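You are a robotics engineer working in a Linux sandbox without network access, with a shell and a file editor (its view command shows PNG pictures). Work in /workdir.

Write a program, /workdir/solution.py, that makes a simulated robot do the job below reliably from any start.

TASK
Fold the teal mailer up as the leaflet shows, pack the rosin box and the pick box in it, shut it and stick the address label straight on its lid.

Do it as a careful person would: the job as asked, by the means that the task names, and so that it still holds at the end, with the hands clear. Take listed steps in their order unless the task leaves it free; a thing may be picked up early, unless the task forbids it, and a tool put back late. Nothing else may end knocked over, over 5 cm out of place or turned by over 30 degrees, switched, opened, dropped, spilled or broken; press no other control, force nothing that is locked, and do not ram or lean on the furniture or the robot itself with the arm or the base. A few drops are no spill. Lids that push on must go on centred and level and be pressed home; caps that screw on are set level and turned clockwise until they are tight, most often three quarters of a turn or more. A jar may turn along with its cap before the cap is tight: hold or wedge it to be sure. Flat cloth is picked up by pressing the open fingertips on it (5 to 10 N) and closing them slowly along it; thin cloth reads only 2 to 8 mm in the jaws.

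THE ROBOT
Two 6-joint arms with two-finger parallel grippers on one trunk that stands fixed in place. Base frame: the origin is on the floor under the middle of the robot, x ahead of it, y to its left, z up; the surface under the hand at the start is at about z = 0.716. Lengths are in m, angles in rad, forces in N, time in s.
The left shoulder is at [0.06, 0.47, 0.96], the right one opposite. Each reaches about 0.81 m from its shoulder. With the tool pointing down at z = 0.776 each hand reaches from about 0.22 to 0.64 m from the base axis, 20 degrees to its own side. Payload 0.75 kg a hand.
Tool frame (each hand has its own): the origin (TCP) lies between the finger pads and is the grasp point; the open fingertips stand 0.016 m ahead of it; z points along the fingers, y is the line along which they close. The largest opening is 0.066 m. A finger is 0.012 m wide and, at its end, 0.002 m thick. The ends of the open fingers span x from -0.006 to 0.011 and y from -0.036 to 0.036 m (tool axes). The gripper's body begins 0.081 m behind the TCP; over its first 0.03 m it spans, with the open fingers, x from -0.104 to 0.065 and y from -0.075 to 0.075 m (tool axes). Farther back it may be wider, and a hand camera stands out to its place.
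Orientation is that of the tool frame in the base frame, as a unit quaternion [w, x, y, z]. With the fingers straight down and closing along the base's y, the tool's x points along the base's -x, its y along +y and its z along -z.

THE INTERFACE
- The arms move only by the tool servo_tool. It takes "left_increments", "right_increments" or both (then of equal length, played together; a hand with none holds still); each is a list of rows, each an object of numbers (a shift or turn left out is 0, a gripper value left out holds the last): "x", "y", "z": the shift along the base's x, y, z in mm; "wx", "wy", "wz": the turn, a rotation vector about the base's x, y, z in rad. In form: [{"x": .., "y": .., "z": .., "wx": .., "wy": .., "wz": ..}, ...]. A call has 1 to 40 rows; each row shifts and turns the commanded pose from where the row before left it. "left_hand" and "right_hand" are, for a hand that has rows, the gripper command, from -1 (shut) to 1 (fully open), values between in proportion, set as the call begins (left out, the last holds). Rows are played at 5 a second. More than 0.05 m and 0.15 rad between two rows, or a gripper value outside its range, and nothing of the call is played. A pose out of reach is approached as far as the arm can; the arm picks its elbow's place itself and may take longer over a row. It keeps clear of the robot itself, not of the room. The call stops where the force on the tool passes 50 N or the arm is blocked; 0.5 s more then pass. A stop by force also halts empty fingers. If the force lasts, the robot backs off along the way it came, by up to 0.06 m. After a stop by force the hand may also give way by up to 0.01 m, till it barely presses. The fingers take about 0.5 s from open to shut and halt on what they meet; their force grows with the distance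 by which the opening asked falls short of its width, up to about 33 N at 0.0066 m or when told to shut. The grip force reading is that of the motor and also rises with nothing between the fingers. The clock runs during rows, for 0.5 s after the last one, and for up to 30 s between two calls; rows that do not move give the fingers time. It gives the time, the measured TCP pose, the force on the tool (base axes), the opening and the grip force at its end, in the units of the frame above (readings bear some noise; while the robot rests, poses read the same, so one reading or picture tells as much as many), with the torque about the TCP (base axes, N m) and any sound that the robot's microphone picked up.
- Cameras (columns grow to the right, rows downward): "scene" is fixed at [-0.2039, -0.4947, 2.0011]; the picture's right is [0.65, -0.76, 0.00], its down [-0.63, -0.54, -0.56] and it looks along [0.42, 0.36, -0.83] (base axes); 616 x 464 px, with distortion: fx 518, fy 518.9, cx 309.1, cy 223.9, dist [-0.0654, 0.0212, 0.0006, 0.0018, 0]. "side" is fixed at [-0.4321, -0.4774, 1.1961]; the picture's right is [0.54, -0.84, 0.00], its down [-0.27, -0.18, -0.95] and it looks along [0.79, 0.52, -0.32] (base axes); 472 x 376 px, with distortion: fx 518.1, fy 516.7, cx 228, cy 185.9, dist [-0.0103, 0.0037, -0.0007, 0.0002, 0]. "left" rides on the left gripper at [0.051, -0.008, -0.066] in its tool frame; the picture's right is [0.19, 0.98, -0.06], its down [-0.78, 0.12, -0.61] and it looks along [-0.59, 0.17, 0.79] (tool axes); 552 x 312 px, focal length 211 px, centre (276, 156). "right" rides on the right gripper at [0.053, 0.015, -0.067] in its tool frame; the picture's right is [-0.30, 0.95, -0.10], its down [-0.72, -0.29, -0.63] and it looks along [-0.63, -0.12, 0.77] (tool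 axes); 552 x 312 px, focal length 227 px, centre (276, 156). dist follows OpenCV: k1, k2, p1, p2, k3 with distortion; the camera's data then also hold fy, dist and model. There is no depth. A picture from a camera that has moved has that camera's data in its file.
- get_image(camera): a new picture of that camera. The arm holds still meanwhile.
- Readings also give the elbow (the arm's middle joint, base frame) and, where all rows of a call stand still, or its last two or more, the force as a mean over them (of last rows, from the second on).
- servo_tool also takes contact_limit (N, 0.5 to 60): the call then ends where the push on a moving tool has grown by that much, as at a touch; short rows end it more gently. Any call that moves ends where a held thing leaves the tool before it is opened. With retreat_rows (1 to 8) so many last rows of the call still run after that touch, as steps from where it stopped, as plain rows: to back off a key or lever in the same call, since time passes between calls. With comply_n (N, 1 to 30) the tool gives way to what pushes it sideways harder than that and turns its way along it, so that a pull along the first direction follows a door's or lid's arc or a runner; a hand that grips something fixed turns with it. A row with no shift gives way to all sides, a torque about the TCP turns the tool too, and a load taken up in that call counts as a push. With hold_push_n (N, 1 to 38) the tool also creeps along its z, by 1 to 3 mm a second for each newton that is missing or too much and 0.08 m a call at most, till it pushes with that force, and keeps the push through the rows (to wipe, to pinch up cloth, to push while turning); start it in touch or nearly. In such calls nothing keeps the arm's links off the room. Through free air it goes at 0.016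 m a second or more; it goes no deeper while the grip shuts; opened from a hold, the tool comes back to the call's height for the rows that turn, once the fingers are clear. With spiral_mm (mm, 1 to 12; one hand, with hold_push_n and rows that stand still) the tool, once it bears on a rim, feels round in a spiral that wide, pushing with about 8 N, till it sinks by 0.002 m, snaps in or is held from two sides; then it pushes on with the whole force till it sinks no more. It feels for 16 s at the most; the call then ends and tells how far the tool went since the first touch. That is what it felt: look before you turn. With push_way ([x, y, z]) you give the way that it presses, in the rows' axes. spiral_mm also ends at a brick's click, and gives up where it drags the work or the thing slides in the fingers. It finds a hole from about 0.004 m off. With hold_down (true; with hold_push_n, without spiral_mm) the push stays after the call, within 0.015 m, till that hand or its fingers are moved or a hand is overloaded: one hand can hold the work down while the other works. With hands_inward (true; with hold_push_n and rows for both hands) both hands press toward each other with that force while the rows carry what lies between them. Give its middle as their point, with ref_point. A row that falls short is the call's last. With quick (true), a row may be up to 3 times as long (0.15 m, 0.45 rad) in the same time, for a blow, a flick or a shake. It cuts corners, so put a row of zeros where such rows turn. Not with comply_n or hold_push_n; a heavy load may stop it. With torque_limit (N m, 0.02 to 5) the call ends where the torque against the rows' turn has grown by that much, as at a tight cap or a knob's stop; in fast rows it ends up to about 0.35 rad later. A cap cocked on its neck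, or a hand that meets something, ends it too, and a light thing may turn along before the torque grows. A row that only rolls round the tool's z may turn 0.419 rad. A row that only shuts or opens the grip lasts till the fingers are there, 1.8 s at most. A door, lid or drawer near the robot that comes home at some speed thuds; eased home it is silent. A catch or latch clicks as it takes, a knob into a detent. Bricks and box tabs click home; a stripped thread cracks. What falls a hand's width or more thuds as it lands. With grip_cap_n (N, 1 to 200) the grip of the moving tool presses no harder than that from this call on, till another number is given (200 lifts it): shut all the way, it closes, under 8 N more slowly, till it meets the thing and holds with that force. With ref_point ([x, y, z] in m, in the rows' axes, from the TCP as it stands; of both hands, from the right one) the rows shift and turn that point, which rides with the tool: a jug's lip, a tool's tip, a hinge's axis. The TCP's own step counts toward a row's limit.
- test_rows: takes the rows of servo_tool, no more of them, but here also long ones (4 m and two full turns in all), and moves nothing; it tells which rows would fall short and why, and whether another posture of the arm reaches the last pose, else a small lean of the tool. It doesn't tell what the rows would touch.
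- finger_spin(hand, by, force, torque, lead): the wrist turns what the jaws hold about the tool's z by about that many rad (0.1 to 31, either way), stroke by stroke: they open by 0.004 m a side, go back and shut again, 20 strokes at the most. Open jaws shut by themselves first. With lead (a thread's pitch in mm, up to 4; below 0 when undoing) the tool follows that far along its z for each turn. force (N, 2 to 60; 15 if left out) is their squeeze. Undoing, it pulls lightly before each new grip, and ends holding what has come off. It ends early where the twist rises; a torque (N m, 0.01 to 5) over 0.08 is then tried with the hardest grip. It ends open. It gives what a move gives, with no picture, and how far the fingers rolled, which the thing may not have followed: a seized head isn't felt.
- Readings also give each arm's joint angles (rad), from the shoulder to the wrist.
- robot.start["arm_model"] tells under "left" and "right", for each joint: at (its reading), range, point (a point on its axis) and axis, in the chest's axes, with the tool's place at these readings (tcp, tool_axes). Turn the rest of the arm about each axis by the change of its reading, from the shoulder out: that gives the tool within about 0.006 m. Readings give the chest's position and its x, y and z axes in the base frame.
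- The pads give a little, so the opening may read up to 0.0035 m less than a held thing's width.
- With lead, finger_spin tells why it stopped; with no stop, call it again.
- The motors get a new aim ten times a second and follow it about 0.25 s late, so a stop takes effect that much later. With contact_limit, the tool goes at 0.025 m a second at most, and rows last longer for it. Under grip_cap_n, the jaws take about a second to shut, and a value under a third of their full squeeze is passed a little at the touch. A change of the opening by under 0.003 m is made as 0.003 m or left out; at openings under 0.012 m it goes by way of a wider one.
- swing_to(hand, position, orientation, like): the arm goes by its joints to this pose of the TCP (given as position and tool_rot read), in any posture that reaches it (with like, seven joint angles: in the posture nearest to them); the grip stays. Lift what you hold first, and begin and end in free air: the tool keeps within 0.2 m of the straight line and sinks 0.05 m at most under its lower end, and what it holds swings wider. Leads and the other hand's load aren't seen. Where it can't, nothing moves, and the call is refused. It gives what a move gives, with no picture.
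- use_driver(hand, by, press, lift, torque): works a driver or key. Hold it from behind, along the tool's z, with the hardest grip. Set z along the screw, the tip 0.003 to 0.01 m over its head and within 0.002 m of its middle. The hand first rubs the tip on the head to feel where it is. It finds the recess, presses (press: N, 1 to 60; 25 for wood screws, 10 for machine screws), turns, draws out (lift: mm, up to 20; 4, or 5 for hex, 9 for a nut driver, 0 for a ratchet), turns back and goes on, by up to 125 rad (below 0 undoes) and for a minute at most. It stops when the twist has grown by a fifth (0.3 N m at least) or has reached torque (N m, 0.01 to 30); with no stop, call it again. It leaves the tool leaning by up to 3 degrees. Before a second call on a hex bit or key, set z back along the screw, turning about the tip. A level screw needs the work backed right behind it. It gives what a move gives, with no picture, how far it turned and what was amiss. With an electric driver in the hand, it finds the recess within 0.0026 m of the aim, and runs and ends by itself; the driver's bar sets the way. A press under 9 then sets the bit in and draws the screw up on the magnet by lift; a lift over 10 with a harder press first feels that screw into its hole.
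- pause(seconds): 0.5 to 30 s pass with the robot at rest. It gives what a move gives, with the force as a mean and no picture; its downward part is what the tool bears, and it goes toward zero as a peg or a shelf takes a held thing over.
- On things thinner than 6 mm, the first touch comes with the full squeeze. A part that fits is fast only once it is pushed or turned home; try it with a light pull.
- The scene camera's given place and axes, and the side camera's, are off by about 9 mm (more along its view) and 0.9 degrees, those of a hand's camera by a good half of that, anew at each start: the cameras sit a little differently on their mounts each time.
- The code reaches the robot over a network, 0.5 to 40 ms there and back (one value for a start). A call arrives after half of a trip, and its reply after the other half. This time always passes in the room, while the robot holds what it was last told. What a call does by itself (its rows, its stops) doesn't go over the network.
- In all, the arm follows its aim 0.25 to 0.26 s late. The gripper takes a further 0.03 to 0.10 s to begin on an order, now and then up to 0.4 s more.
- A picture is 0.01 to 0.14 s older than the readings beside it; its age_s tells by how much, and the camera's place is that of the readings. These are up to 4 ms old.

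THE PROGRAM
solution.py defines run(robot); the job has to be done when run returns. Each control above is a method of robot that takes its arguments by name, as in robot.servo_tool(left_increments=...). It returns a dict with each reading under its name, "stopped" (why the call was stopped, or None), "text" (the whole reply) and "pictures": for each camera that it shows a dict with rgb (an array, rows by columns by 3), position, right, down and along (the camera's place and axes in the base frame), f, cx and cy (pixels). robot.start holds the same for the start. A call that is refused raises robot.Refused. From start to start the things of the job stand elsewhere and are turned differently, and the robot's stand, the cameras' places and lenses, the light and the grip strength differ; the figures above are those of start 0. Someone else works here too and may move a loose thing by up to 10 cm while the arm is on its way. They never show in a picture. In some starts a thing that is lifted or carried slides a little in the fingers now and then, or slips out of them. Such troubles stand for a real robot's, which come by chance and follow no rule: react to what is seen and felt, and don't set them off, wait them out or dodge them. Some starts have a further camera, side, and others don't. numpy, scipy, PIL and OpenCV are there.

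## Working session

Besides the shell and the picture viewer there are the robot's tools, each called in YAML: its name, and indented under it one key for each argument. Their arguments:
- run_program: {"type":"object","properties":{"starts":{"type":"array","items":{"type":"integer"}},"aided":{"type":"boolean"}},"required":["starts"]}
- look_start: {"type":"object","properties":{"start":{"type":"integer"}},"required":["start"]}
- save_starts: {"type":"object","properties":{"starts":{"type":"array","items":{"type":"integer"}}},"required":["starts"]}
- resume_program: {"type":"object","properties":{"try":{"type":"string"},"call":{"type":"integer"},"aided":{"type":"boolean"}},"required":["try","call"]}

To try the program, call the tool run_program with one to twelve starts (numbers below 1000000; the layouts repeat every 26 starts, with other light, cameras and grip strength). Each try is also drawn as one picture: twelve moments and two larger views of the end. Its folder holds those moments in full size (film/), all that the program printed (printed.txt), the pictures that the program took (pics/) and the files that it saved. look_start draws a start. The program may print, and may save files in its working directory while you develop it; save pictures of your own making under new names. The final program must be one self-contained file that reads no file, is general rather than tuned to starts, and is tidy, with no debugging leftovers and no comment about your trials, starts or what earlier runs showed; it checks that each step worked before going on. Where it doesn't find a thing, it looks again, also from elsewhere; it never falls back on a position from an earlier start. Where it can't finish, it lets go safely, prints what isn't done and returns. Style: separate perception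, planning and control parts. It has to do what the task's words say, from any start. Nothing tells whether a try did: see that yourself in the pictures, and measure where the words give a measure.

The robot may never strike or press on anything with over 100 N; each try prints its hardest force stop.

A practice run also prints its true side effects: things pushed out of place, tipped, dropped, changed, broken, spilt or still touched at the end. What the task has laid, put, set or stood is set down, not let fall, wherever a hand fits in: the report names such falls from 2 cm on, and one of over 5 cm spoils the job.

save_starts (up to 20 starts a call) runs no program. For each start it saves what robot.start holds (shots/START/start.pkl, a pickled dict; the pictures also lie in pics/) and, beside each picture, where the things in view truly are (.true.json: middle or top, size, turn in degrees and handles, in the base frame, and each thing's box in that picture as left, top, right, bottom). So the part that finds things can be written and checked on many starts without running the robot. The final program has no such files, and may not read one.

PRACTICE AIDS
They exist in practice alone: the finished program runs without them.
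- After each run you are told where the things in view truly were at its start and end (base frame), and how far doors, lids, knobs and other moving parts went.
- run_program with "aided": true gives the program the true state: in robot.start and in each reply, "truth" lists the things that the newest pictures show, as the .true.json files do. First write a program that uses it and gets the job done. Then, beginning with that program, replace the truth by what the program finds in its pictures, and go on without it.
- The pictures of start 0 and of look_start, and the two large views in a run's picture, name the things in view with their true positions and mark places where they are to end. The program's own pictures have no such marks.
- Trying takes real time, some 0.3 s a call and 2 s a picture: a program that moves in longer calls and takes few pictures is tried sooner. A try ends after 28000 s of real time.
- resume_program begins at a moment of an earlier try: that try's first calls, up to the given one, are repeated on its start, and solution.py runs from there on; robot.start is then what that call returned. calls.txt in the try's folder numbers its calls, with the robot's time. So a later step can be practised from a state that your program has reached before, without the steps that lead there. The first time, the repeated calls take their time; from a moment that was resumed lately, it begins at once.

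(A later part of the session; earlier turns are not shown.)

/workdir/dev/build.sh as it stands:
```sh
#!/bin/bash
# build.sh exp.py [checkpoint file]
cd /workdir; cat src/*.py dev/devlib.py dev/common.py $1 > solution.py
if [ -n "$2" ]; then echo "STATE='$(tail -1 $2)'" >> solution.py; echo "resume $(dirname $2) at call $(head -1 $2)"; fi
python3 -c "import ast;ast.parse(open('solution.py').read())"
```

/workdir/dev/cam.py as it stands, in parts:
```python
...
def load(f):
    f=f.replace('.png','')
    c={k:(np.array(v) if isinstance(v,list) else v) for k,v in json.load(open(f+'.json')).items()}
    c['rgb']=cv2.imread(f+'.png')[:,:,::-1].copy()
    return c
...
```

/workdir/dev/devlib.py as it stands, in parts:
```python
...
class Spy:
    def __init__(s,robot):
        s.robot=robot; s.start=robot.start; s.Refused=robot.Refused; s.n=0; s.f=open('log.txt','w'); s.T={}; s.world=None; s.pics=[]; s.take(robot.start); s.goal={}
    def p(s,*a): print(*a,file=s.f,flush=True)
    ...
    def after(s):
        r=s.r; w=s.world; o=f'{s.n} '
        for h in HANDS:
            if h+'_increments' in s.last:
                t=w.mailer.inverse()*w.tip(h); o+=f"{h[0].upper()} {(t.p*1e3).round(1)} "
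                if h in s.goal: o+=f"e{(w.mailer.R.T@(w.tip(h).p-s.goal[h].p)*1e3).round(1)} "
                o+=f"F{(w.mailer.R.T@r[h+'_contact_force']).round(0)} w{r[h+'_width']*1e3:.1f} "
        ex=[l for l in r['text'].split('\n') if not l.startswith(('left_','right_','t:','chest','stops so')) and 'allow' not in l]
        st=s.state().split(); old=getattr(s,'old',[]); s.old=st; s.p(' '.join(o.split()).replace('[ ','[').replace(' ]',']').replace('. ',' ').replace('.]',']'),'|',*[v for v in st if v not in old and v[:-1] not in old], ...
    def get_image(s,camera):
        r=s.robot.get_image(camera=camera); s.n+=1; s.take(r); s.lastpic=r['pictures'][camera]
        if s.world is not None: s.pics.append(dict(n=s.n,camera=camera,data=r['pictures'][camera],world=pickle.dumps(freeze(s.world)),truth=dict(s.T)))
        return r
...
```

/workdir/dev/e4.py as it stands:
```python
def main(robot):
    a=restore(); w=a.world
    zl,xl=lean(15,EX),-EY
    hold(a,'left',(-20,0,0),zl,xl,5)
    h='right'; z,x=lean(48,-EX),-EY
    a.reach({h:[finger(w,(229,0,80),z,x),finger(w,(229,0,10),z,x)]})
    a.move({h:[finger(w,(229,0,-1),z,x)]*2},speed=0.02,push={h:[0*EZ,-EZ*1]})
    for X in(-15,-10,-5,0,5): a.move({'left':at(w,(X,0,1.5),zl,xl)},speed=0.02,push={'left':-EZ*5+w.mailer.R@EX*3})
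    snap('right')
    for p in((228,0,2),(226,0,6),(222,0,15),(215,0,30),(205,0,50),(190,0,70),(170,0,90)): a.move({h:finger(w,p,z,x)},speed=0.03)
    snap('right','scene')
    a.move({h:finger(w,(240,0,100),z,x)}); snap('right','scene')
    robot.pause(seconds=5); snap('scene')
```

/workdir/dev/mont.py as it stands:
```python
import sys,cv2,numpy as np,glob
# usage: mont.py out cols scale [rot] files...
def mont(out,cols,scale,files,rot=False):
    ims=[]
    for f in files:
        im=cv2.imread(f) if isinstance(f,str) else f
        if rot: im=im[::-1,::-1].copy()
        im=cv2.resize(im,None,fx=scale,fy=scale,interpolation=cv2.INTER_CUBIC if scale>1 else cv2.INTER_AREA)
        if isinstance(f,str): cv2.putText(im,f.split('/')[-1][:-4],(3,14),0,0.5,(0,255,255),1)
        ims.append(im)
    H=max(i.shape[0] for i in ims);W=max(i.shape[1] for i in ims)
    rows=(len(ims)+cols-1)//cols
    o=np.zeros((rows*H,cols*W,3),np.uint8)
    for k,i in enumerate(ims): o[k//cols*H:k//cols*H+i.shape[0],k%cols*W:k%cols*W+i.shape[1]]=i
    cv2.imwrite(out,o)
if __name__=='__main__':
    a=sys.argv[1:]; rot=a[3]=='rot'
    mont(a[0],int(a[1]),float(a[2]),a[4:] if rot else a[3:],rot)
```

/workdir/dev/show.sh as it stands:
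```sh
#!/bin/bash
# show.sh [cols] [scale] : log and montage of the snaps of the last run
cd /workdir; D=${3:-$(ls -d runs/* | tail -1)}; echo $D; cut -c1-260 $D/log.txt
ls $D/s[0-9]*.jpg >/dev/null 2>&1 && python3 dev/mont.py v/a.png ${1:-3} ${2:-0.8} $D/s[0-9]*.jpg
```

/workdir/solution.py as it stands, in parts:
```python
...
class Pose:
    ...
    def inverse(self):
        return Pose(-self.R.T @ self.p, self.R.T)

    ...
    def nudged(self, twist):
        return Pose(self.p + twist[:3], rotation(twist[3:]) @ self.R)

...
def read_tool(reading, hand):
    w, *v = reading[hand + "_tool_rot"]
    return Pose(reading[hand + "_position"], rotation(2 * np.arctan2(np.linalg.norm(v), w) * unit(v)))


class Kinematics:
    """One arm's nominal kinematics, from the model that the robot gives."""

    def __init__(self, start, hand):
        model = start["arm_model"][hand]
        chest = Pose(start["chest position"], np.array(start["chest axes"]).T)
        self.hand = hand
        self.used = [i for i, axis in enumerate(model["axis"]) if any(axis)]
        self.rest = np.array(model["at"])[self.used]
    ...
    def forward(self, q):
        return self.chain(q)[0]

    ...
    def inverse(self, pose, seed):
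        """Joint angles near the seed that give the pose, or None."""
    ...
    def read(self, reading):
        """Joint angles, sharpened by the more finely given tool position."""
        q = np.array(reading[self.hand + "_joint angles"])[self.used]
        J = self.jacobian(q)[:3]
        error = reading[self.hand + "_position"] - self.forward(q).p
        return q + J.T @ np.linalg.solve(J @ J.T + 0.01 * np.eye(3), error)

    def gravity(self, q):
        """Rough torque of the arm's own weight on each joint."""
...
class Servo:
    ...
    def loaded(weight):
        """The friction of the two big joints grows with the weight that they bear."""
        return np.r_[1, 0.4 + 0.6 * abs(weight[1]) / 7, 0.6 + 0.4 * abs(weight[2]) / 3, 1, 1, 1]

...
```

View /workdir/v/a.png

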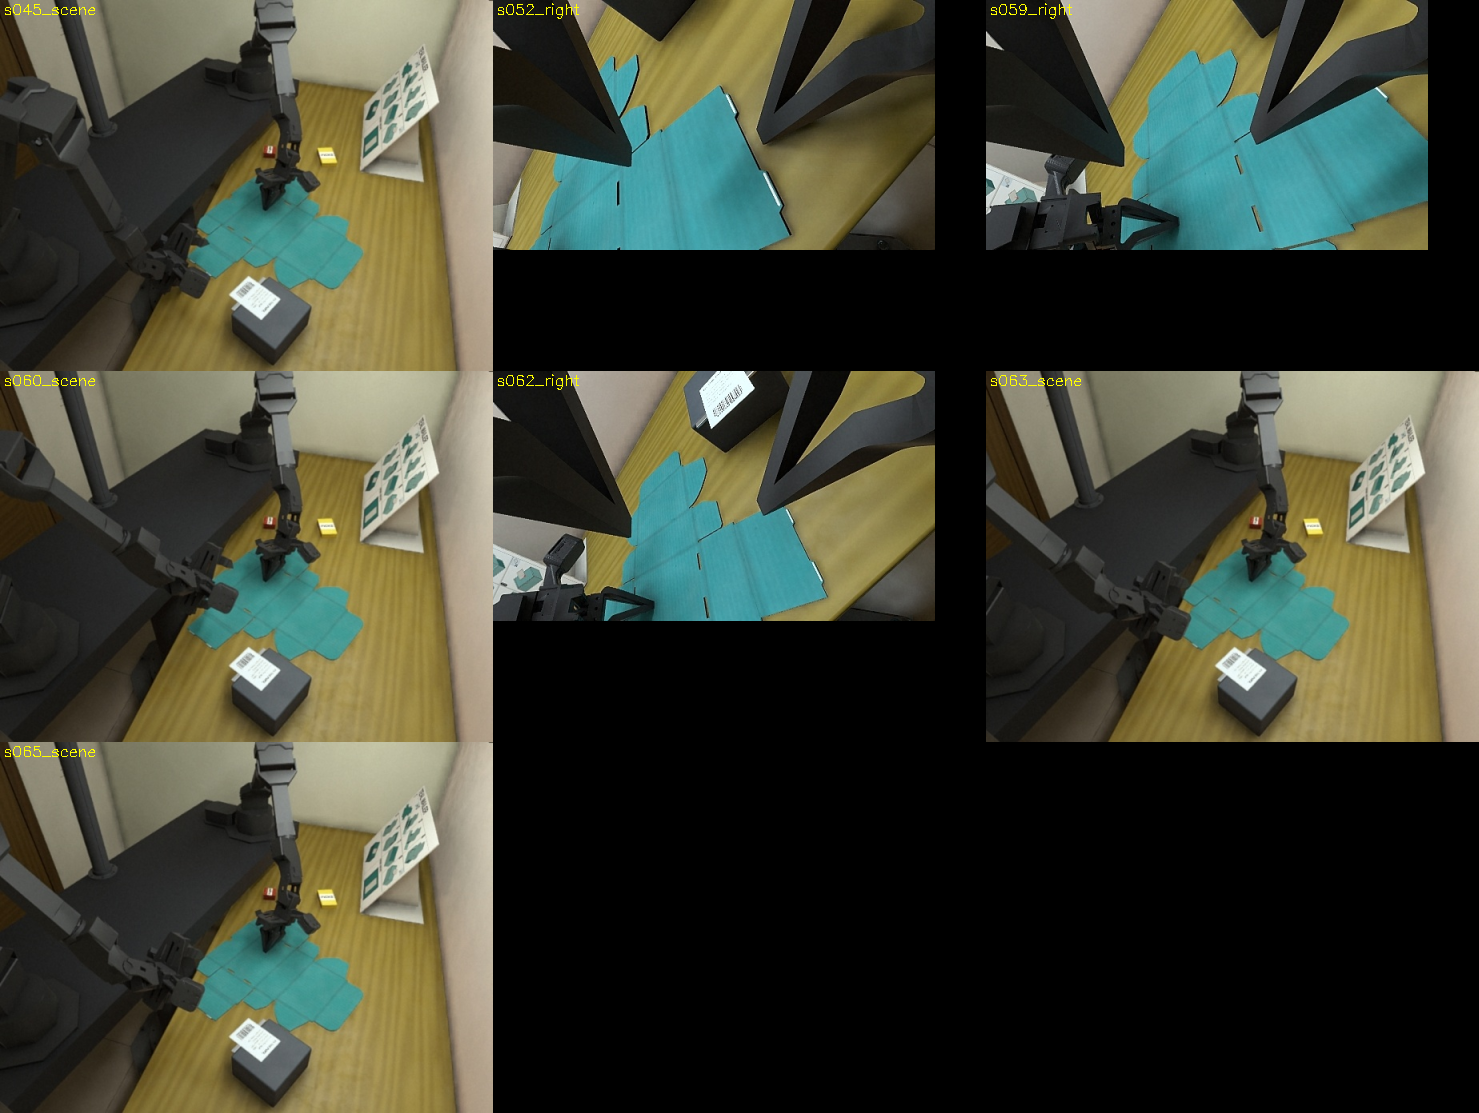

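```bash
cd /workdir; sed -i "s/s.goal={}$/s.goal={}; s.old=[]/" dev/devlib.py; cat > dev/dry.py <<'E'
"""kinematic dry run of solution.py (python errors, reach, joint limits)"""
import sys,os,pickle,base64,zlib,numpy as np
from scipy.spatial.transform import Rotation as Rot
src=open('/workdir/solution.py').read(); os.makedirs('/tmp/dry',exist_ok=True); os.chdir('/tmp/dry'); G={}; exec(compile(src,'/workdir/solution.py','exec'),G)
class Mock:
    class Refused(Exception): pass
    def __init__(s,n):
        s.start=pickle.load(open(f'/workdir/shots/{n}/start.pkl','rb')); s.k={h:G['Kinematics'](s.start,h) for h in G['HANDS']}; s.q={h:s.k[h].read(s.start) for h in s.k}
        s.cmd={h:s.k[h].forward(s.q[h]+s.sag(h,s.q[h])) for h in s.k}; s.w={h:0.066 for h in s.k}
        if 'STATE' in G:
            o=G['thaw'](pickle.loads(zlib.decompress(base64.b64decode(G['STATE'])))[2]); a=getattr(o,'arms',o)
            s.k=a.world.arms; s.q=dict(a.world.joints); s.cmd={h:a.servos[h].command for h in s.k}
    def sag(s,h,q): return -np.array([0,3.6,1,15,3,0])*1e-3*s.k[h].gravity(q)
    def read(s,text=''):
        r=dict(stopped=None,text=text,pictures={})
        for h in s.k:
            t=s.k[h].forward(s.q[h]); r.update({h+'_position':t.p,h+'_tool_rot':Rot.from_matrix(t.R).as_quat()[[3,0,1,2]],h+'_joint angles':np.insert(s.q[h],2,0),h+'_width':s.w[h],h+'_contact_force':[0,0,0],h+'_moment':[0,0,0],h+'_finger_force':0})
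        return r
    def servo_tool(s,**kw):
        text=''
        for h in s.k:
            for row in kw.get(h+'_increments',[]):
                s.cmd[h]=s.cmd[h].nudged(np.array([row.get(k,0) for k in('x','y','z','wx','wy','wz')])*[1e-3,1e-3,1e-3,1,1,1]); q=s.k[h].inverse(s.cmd[h],s.q[h])
                if q is None: text=f'LIMIT {h} stretched'; continue
                if np.any(q<s.k[h].limits[:,0]) or np.any(q>s.k[h].limits[:,1]) or abs(q[4])<0.12: text=f'LIMIT {h} {q.round(2)}'
                q=q-s.sag(h,q); pl=np.array([2.5,19,8,4,4,5])*1e-3*G['Servo'].loaded(s.k[h].gravity(q)); s.q[h]=np.clip(s.q[h],q-pl,q+pl)
            if h+'_hand' in kw: s.w[h]=(kw[h+'_hand']+1)*0.033
        return s.read(text)
    def pause(s,seconds): return s.read()
    def get_image(s,camera):
        d=dict(s.start['pictures'][camera]); d['rgb']=d['rgb']*0; return dict(pictures={camera:d})
G['run'](Mock(sys.argv[1] if len(sys.argv)>1 else 13))
L=open('log.txt').read(); print('\n'.join(l[:170] for l in L.split('\n') if 'LIMIT' in l)[:1500]); print(L[L.index('Traceback'):][-900:] if 'Traceback' in L else 'dry ok')
E
echo 'python3 dev/dry.py' >> dev/build.sh; sed -i 's/^cd \/workdir; D=/cd \/workdir; python3 -c "import cv2,numpy;cv2.imwrite(\\"v\/a.png\\",numpy.zeros((8,8),\\"u1\\"))"; D=/' dev/show.sh; dev/build.sh dev/e4.py runs/007_start13/ck_cal.txt
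```

```text
resume runs/007_start13 at call 37

dry ok
```

resume_program:
  try: "runs/007_start13"
  call: 37
  aided: true

```text
start 13: the program ran to its end; ended at 99 s after 28 calls; force stops 0; side effects: kit mailer is still touched; picture: runs/010_start13/film.png
truly, at the start (base frame, m): teal mailer middle [0.331, 0.014, 0.727], turned -101.0 degrees; rosin box middle [0.228, 0.272, 0.736], turned -67.0 degrees; teal mailer inside top [0.335, 0.013, 0.729], turned -101.0 degrees; pick box middle [0.398, 0.339, 0.735], turned 32.0 degrees; address label middle [0.462, -0.254, 0.801], turned -101.0 degrees; teal mailer right outer wall middle [0.308, -0.109, 0.727], turned to -0.0 degrees (shut 90.0, open 0.0); teal mailer right wall top middle [0.301, -0.143, 0.727], turned to 0.0 degrees (shut 90.0, open 0.0); teal mailer right back ear middle [0.393, -0.113, 0.727], turned to 0.0 degrees (shut 90.0, open 0.0); teal mailer right inner wall middle [0.295, -0.177, 0.727], turned to 0.0 degrees (shut 90.0, open 0.0); teal mailer right front ear middle [0.227, -0.082, 0.727], turned to -0.0 degrees (shut 90.0, open 0.0); teal mailer back wall middle [0.415, -0.002, 0.727], turned to -0.0 degrees (shut 90.0, open 0.0); teal mailer right lid wing middle [0.478, -0.12, 0.727], turned to 0.0 degrees (shut 90.0, open 0.0); teal mailer front wall middle [0.247, 0.03, 0.727], turned to 0.0 degrees (shut 90.0, open 0.0); teal mailer lid middle [0.497, -0.017, 0.727], turned to -0.0 degrees (shut 90.0, open 0.0); label feeder middle [0.502, -0.262, 0.763], turned -101.0 degrees; teal mailer left inner wall middle [0.366, 0.205, 0.727], turned to 0.0 degrees (shut 90.0, open 0.0)
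truly, at the end (base frame, m): teal mailer middle [0.326, 0.005, 0.727], turned -101.0 degrees; rosin box middle [0.228, 0.272, 0.736], turned -67.0 degrees; teal mailer inside top [0.33, 0.004, 0.729], turned -101.0 degrees; pick box middle [0.398, 0.339, 0.735], turned 32.0 degrees; address label middle [0.462, -0.254, 0.801], turned -101.0 degrees; teal mailer back wall middle [0.41, -0.012, 0.727], turned to -0.0 degrees (shut 90.0, open 0.0); teal mailer front wall middle [0.243, 0.021, 0.727], turned to 0.0 degrees (shut 90.0, open 0.0); teal mailer left outer wall middle [0.35, 0.127, 0.727], turned to 0.0 degrees (shut 90.0, open 0.0); teal mailer left back ear middle [0.431, 0.1, 0.727], turned to 0.0 degrees (shut 90.0, open 0.0); teal mailer right outer wall middle [0.302, -0.118, 0.727], turned to 0.0 degrees (shut 90.0, open 0.0); teal mailer right inner wall middle [0.289, -0.186, 0.728], turned to 0.6 degrees (shut 90.0, open 0.0); teal mailer left front ear middle [0.266, 0.133, 0.727], turned to 0.0 degrees (shut 90.0, open 0.0); teal mailer right back ear middle [0.387, -0.123, 0.727], turned to 0.0 degrees (shut 90.0, open 0.0); teal mailer right wall top middle [0.296, -0.152, 0.727], turned to 0.5 degrees (shut 90.0, open 0.0); teal mailer right front ear middle [0.222, -0.091, 0.727], turned to 0.0 degrees (shut 90.0, open 0.0); teal mailer left wall top middle [0.357, 0.162, 0.727], turned to 0.0 degrees (shut 90.0, open 0.0)
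truly, parts that move: teal mailer right outer wall turns from 90 (shut) to 0 (open) degrees: -0 at the start, -0 to 0.8 on the way, 0 at the end; teal mailer right wall top turns from 90 (shut) to 0 (open) degrees: 0 at the start, 0 to 4.7 on the way, 0.5 at the end; teal mailer right back ear turns from 90 (shut) to 0 (open) degrees: 0 at the start, 0 to 0 on the way, 0 at the end; teal mailer right inner wall turns from 90 (shut) to 0 (open) degrees: 0 at the start, 0 to 4.8 on the way, 0.6 at the end; teal mailer right front ear turns from 90 (shut) to 0 (open) degrees: -0 at the start, -0 to -0 on the way, 0 at the end; teal mailer back wall turns from 90 (shut) to 0 (open) degrees: -0 at the start, -0 to -0 on the way, -0 at the end; teal mailer right lid wing turns from 90 (shut) to 0 (open) degrees: 0 at the start, 0 to 0 on the way, 0 at the end; teal mailer front wall turns from 90 (shut) to 0 (open) degrees: 0 at the start, 0 to 0 on the way, 0 at the end
```

```bash
cd /workdir; dev/show.sh 3 0.7
```

```text
runs/010_start13
38 L [-21.6 -2.9 4.7] e[-1.6 -2.9 -3.3] F[-2 -4 2] w0.0 | M331,14,727/-101
39 L [-19.2 -0.6 6.9] e[0.8 -0.6 -1.1] F[-0 -1 -2] w0.0 |
40 L [-19.8 -0.6 1.5] e[0.2 -0.6 -0] F[1 2 6] w0.0 | M331,15,727/-101
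41 R [204.9 0.4 34.9] e[-2.1 0.4 0.4] F[2 -2 3] w66.0 |
42 R [205.2 0.3 34.6] e[-1.8 0.3 0] F[-1 2 -4] w66.0 |
43 R [206.6 2.1 35.1] e[-0.3 2.1 0.6] F[-0 2 -5] w66.0 |
44 R [206.6 1.5 34.8] e[-0.3 1.5 0.3] F[-2 1 1] w66.0 |
45 R [207.9 1.3 24.2] e[1 1.3 0.7] F[13 -3 18] w65.3 |
46 L [-12.3 -1.1 1.4] e[2.7 -1.1 -0.1] F[-6 -4 7] w0.0 | M329,8,727/-101
47 L [-11.9 -0.6 1.2] e[-1.9 -0.6 -0.3] F[-13 -8 11] w0.0 |
48 L [-9 0.8 1.5] e[-4 0.8 0] F[-13 -8 12] w0.0 | M330,8,727/-101
49 L [-4.2 1.8 1.3] e[-4.2 1.8 -0.2] F[-13 -5 9] w0.0 |
50 L [0.8 2.5 1.2] e[-4.2 2.5 -0.3] F[-13 -5 9] w0.0 |
51 snap right |  M330,8,727/-101
52 R [207.7 1.2 24.2] e[1.8 1.2 -2.3] F[3 1 -4] w66.0 | M329,7,727/-101
53 R [207.7 0.6 25.8] e[3.8 0.6 -4.7] F[8 1 -5] w66.0 | RO=1
54 R [205.9 0.3 34.1] e[6 0.3 -5.4] F[9 -1 -3] w66.0 | RT=5 RI=5 M329,8,727/-101
55 R [192.9 -0.1 53.9] e[-0.1 -0.1 -0.6] F[0 -1 -3] w66.0 | M326,5,727/-101
56 R [182.6 -0.6 73.9] e[-0.3 -0.6 -0.6] F[2 -1 -3] w66.0 |
57 R [167.5 -1.6 93.9] e[-0.5 -1.6 -0.7] F[0 -0 -3] w66.0 |
58 R [146.9 -0.1 114.6] e[-1 -0.1 0.1] F[0 0 -3] w66.0 |
60 snap right scene |  M326,5,727/-101
61 R [217.3 -1.2 124] e[-0.6 -1.2 -0.5] F[-3 2 -2] w66.0 |
63 snap right scene |  M326,5,727/-101
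64 pause []
65 snap scene |  M326,5,727/-101
```

View /workdir/v/a.png

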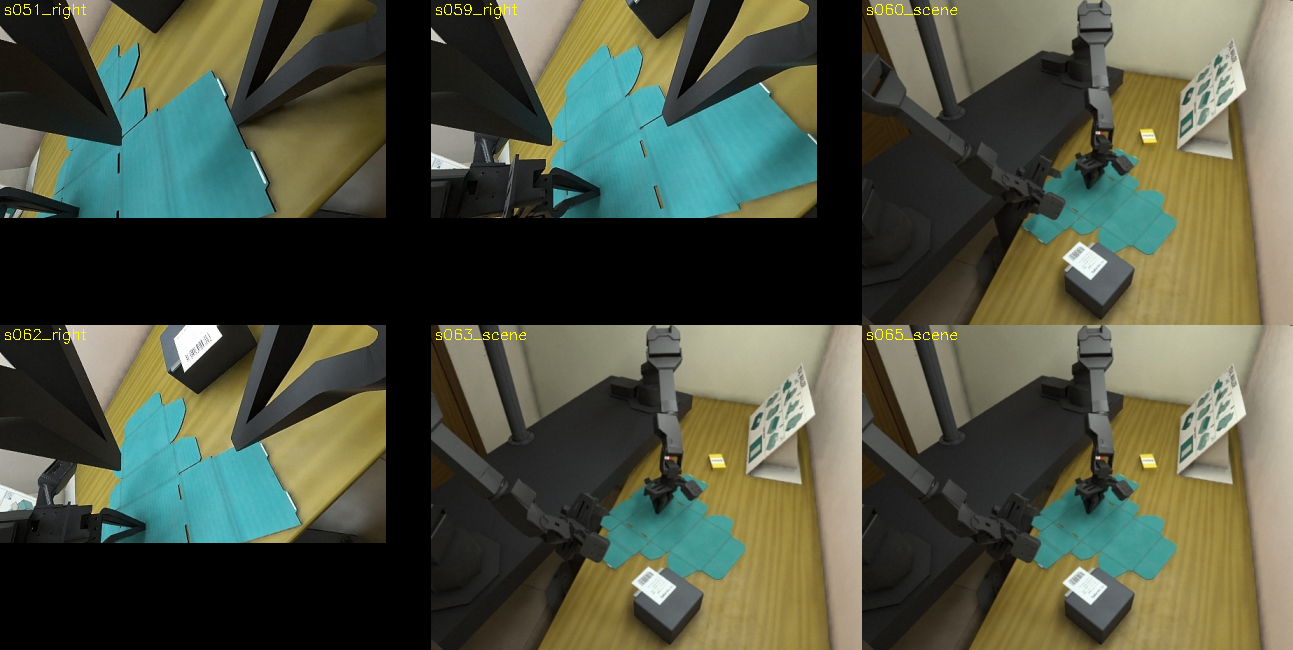

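```bash
cd /workdir && wc -l src/*.py dev/*.py && cat src/a_geometry.py src/b_models.py
```

```text
   80 src/a_geometry.py
  151 src/b_models.py
  351 src/c_perception.py
  171 src/d_control.py
   27 dev/an1.py
   24 dev/an2.py
   24 dev/an3.py
   23 dev/an4.py
   49 dev/an5.py
   14 dev/cam.py
   36 dev/common.py
   89 dev/devlib.py
   33 dev/dry.py
   16 dev/e1.py
   27 dev/e2.py
    8 dev/e3.py
   13 dev/e4.py
   56 dev/fit0.py
   22 dev/geo.py
   30 dev/kin.py
   18 dev/mont.py
   15 dev/rect.py
   18 dev/starts.py
   46 dev/xlib.py
 1341 total
"""Fold a roll-end mailer, pack two small boxes in it, shut it and label it.

Parts: geometry and models, perception, control, planning, and the job itself.
Lengths are in metres and angles in radians unless a name says otherwise.
"""
import cv2
import numpy as np
from scipy.ndimage import gaussian_filter1d, map_coordinates

MM = 1e-3
DEG = np.pi / 180
HANDS = ("left", "right")
EX, EY, EZ = np.eye(3)


# ======================================================================================
# Geometry
# ======================================================================================

def unit(v):
    v = np.asarray(v, float)
    return v / (np.linalg.norm(v, axis=-1, keepdims=True) + 1e-12)


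def cross(a, b):
    a, b = np.asarray(a, float), np.asarray(b, float)
    return a[..., [1, 2, 0]] * b[..., [2, 0, 1]] - a[..., [2, 0, 1]] * b[..., [1, 2, 0]]


def rotation(vector):
    return cv2.Rodrigues(np.asarray(vector, float))[0]


def rotation_vector(matrix):
    skew = 0.5 * np.array([matrix[2, 1] - matrix[1, 2], matrix[0, 2] - matrix[2, 0],
                           matrix[1, 0] - matrix[0, 1]])
    if np.trace(matrix) > 3 - 1e-6:
        return skew
    return cv2.Rodrigues(np.ascontiguousarray(matrix))[0].ravel()


def wrap(angle, period=2 * np.pi):
    return (angle + period / 2) % period - period / 2


class Pose:
    """A rigid transform: position p and rotation matrix R."""

    def __init__(self, p=(0, 0, 0), R=None):
        self.p = np.array(p, float)
        self.R = np.eye(3) if R is None else R

    def __mul__(self, other):
        return Pose(self.p + self.R @ other.p, self.R @ other.R)

    def __call__(self, points):
        return np.asarray(points) @ self.R.T + self.p

    def inverse(self):
        return Pose(-self.R.T @ self.p, self.R.T)

    def shifted(self, shift):
        return Pose(self.p + shift, self.R)

    def nudged(self, twist):
        return Pose(self.p + twist[:3], rotation(twist[3:]) @ self.R)

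    def twist_to(self, other):
        return np.r_[other.p - self.p, rotation_vector(other.R @ self.R.T)]

    @property
    def yaw(self):
        return np.arctan2(self.R[1, 0], self.R[0, 0])

    @staticmethod
    def about(point, axis, angle):
        R = rotation(np.asarray(axis, float) * angle)
        return Pose(point - R @ point, R)


# ======================================================================================
# Models: the arm, the fingers and the mailer's die cut
# ======================================================================================

TIP = Pose([2.8 * MM, 0, 16 * MM])      # middle of the fingertips in the tool frame
FULL_OPENING = 66 * MM


def read_tool(reading, hand):
    w, *v = reading[hand + "_tool_rot"]
    return Pose(reading[hand + "_position"], rotation(2 * np.arctan2(np.linalg.norm(v), w) * unit(v)))


class Kinematics:
    """One arm's nominal kinematics, from the model that the robot gives."""

    def __init__(self, start, hand):
        model = start["arm_model"][hand]
        chest = Pose(start["chest position"], np.array(start["chest axes"]).T)
        self.hand = hand
        self.used = [i for i, axis in enumerate(model["axis"]) if any(axis)]
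        self.rest = np.array(model["at"])[self.used]
        self.limits = np.array(model["range"])[self.used]
        self.points = chest(np.array(model["point"])[self.used])
        self.axes = unit(np.array(model["axis"])[self.used] @ chest.R.T)
        u, _, vt = np.linalg.svd(np.array(model["tool_axes"]).T)
        self.tool = chest * Pose(model["tcp"], u @ vt)

    def chain(self, q):
        """The tool's pose, and a point on and the direction of each joint's axis."""
        R, shift = np.eye(3), np.zeros(3)
        points, axes = np.empty((6, 3)), np.empty((6, 3))
        for i in range(6):
            points[i], axes[i] = R @ self.points[i] + shift, R @ self.axes[i]
            R = R @ rotation(self.axes[i] * (q[i] - self.rest[i]))
            shift = points[i] - R @ self.points[i]
        return Pose(shift, R) * self.tool, points, axes

    def forward(self, q):
        return self.chain(q)[0]

    def jacobian(self, q, at=None):
        tool, points, axes = self.chain(q)
        return np.vstack([cross(axes, (tool.p if at is None else at) - points).T, axes.T])

    def inverse(self, pose, seed):
        """Joint angles near the seed that give the pose, or None."""
        q = np.array(seed, float)
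        for _ in range(40):
            tool, points, axes = self.chain(q)
            error = tool.twist_to(pose)
            if np.abs(error).max() < 2e-5:
                return q
            J = np.vstack([cross(axes, tool.p - points).T, axes.T])
            step = np.linalg.solve(J.T @ J + 1e-6 * np.eye(6), J.T @ error)
            q += step * min(1, 0.4 / np.abs(step).max())
            q[2] = max(q[2], 0.23)
        return None

    def read(self, reading):
        """Joint angles, sharpened by the more finely given tool position."""
        q = np.array(reading[self.hand + "_joint angles"])[self.used]
        J = self.jacobian(q)[:3]
        error = reading[self.hand + "_position"] - self.forward(q).p
        return q + J.T @ np.linalg.solve(J @ J.T + 0.01 * np.eye(3), error)

    def gravity(self, q):
        """Rough torque of the arm's own weight on each joint."""
        tool, points, axes = self.chain(q)
        forearm = points[4] - points[2]
        lumps = ((0.80, points[1] + 0.7 * (points[2] - points[1]), 2),
                 (0.32, points[2] + 0.35 * forearm, 3), (0.41, points[2] + 0.83 * forearm, 4),
                 (0.12, tool([0, 0, -0.155]), 5), (0.60, tool([-0.02, 0, -0.095]), 6))
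        torque = np.zeros(6)
        for mass, at, joints in lumps:
            lever = at - points[:joints]
            torque[:joints] += 9.81 * mass * (lever[:, 0] * axes[:joints, 1] - lever[:, 1] * axes[:joints, 0])
        return torque


def finger_outline(opening):
    """Points, tangents and outward directions of the fingers' edges, in the tool frame."""
    rows = []
    for side in (1, -1):
        y = opening / 2 - 0.18 * MM
        for back in np.arange(3, 36, 2) * MM:
            z = 16 * MM - back
            rows.append(([-2.17 * MM - 0.343 * back, side * (y + 0.089 * back), z],
                         [-0.343, side * 0.089, -1], [-1, 0, 0]))
            rows.append(([7.8 * MM + 0.202 * back, side * (y + 0.88 * MM + 0.429 * back), z],
                         [0.202, side * 0.429, -1], [1, side, 0.3]))
        rows += [([x, side * y, 16 * MM], [1, 0, 0], [0, 0, 1]) for x in np.linspace(0, 5.8, 6) * MM]
    return tuple(np.array(column, float) for column in zip(*rows))


# The mailer's frame: origin in the middle of its floor, in the card's middle plane;
# x to its right, y toward the lid, z up. The die cut is given in millimetres.
CARD = 3 * MM


class Panel:
    def __init__(self, parent, pivot, axis, outline):
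        outline = np.array(outline, float)
        if cv2.contourArea(outline.astype(np.float32), oriented=True) < 0:
            outline = outline[::-1]
        self.parent = parent
        self.pivot = np.r_[pivot, 0] * MM
        self.axis = np.asarray(axis, float)
        self.outline = np.c_[outline, np.zeros(len(outline))] * MM


def die_cut():
    def both_sides(half):
        return half + [(-x, y) for x, y in half[::-1]]

    panels = {
        "floor": Panel(None, (0, 0), EX, both_sides([(93.2, -54), (93.2, 54)])),
        "front": Panel("floor", (0, -54), -EX, both_sides([(90, -116.3), (90, -54)])),
        "back": Panel("floor", (0, 54), EX, both_sides([(90, 54), (90, 117)])),
        "lid": Panel("back", (0, 117), EX, both_sides([(82, 117), (82, 221.7)])),
        "tuck": Panel("lid", (0, 221.7), EX,
                      both_sides([(77.6, 221.7), (77, 256), (74.5, 266), (68, 274), (58, 277.3)])),
    }
    ear = [(90, 57), (134, 57), (138, 61), (138, 98.5), (113.5, 113), (90, 114.5)]
    for side, sign in (("left", -1), ("right", 1)):
        for name, parent, outline in (
                ("front ear", "front", [(x, -y) for x, y in ear]),
                ("back ear", "back", ear),
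                ("outer", "floor", [(93.2, -55.3), (156.2, -55.3), (156.2, 55.3), (93.2, 55.3)]),
                ("top", side + " outer", [(156.2, -51.5), (163.2, -51.2), (163.2, 51.2), (156.2, 51.5)]),
                ("inner", side + " top", [(163.2, -51.2), (222, -48.3), (222, 48.3), (163.2, 51.2)]),
                ("wing", "lid", [(82, 119), (93, 121), (105, 128), (115, 137), (134.3, 163),
                                 (134.3, 196), (82, 213)])):
            panels[f"{side} {name}"] = Panel(parent, (sign * outline[0][0], 0), -sign * EY,
                                             [(sign * x, y) for x, y in outline])
    return panels


PANELS = die_cut()
CREASES = [name for name in PANELS if name != "floor"]


def panel_poses(floor, angles):
    """Where each panel's flat coordinates go for these crease angles."""
    poses = {"floor": floor}
    for name in CREASES:
        panel = PANELS[name]
        poses[name] = poses[panel.parent] * Pose.about(panel.pivot, panel.axis, angles.get(name, 0.0))
    return poses
```

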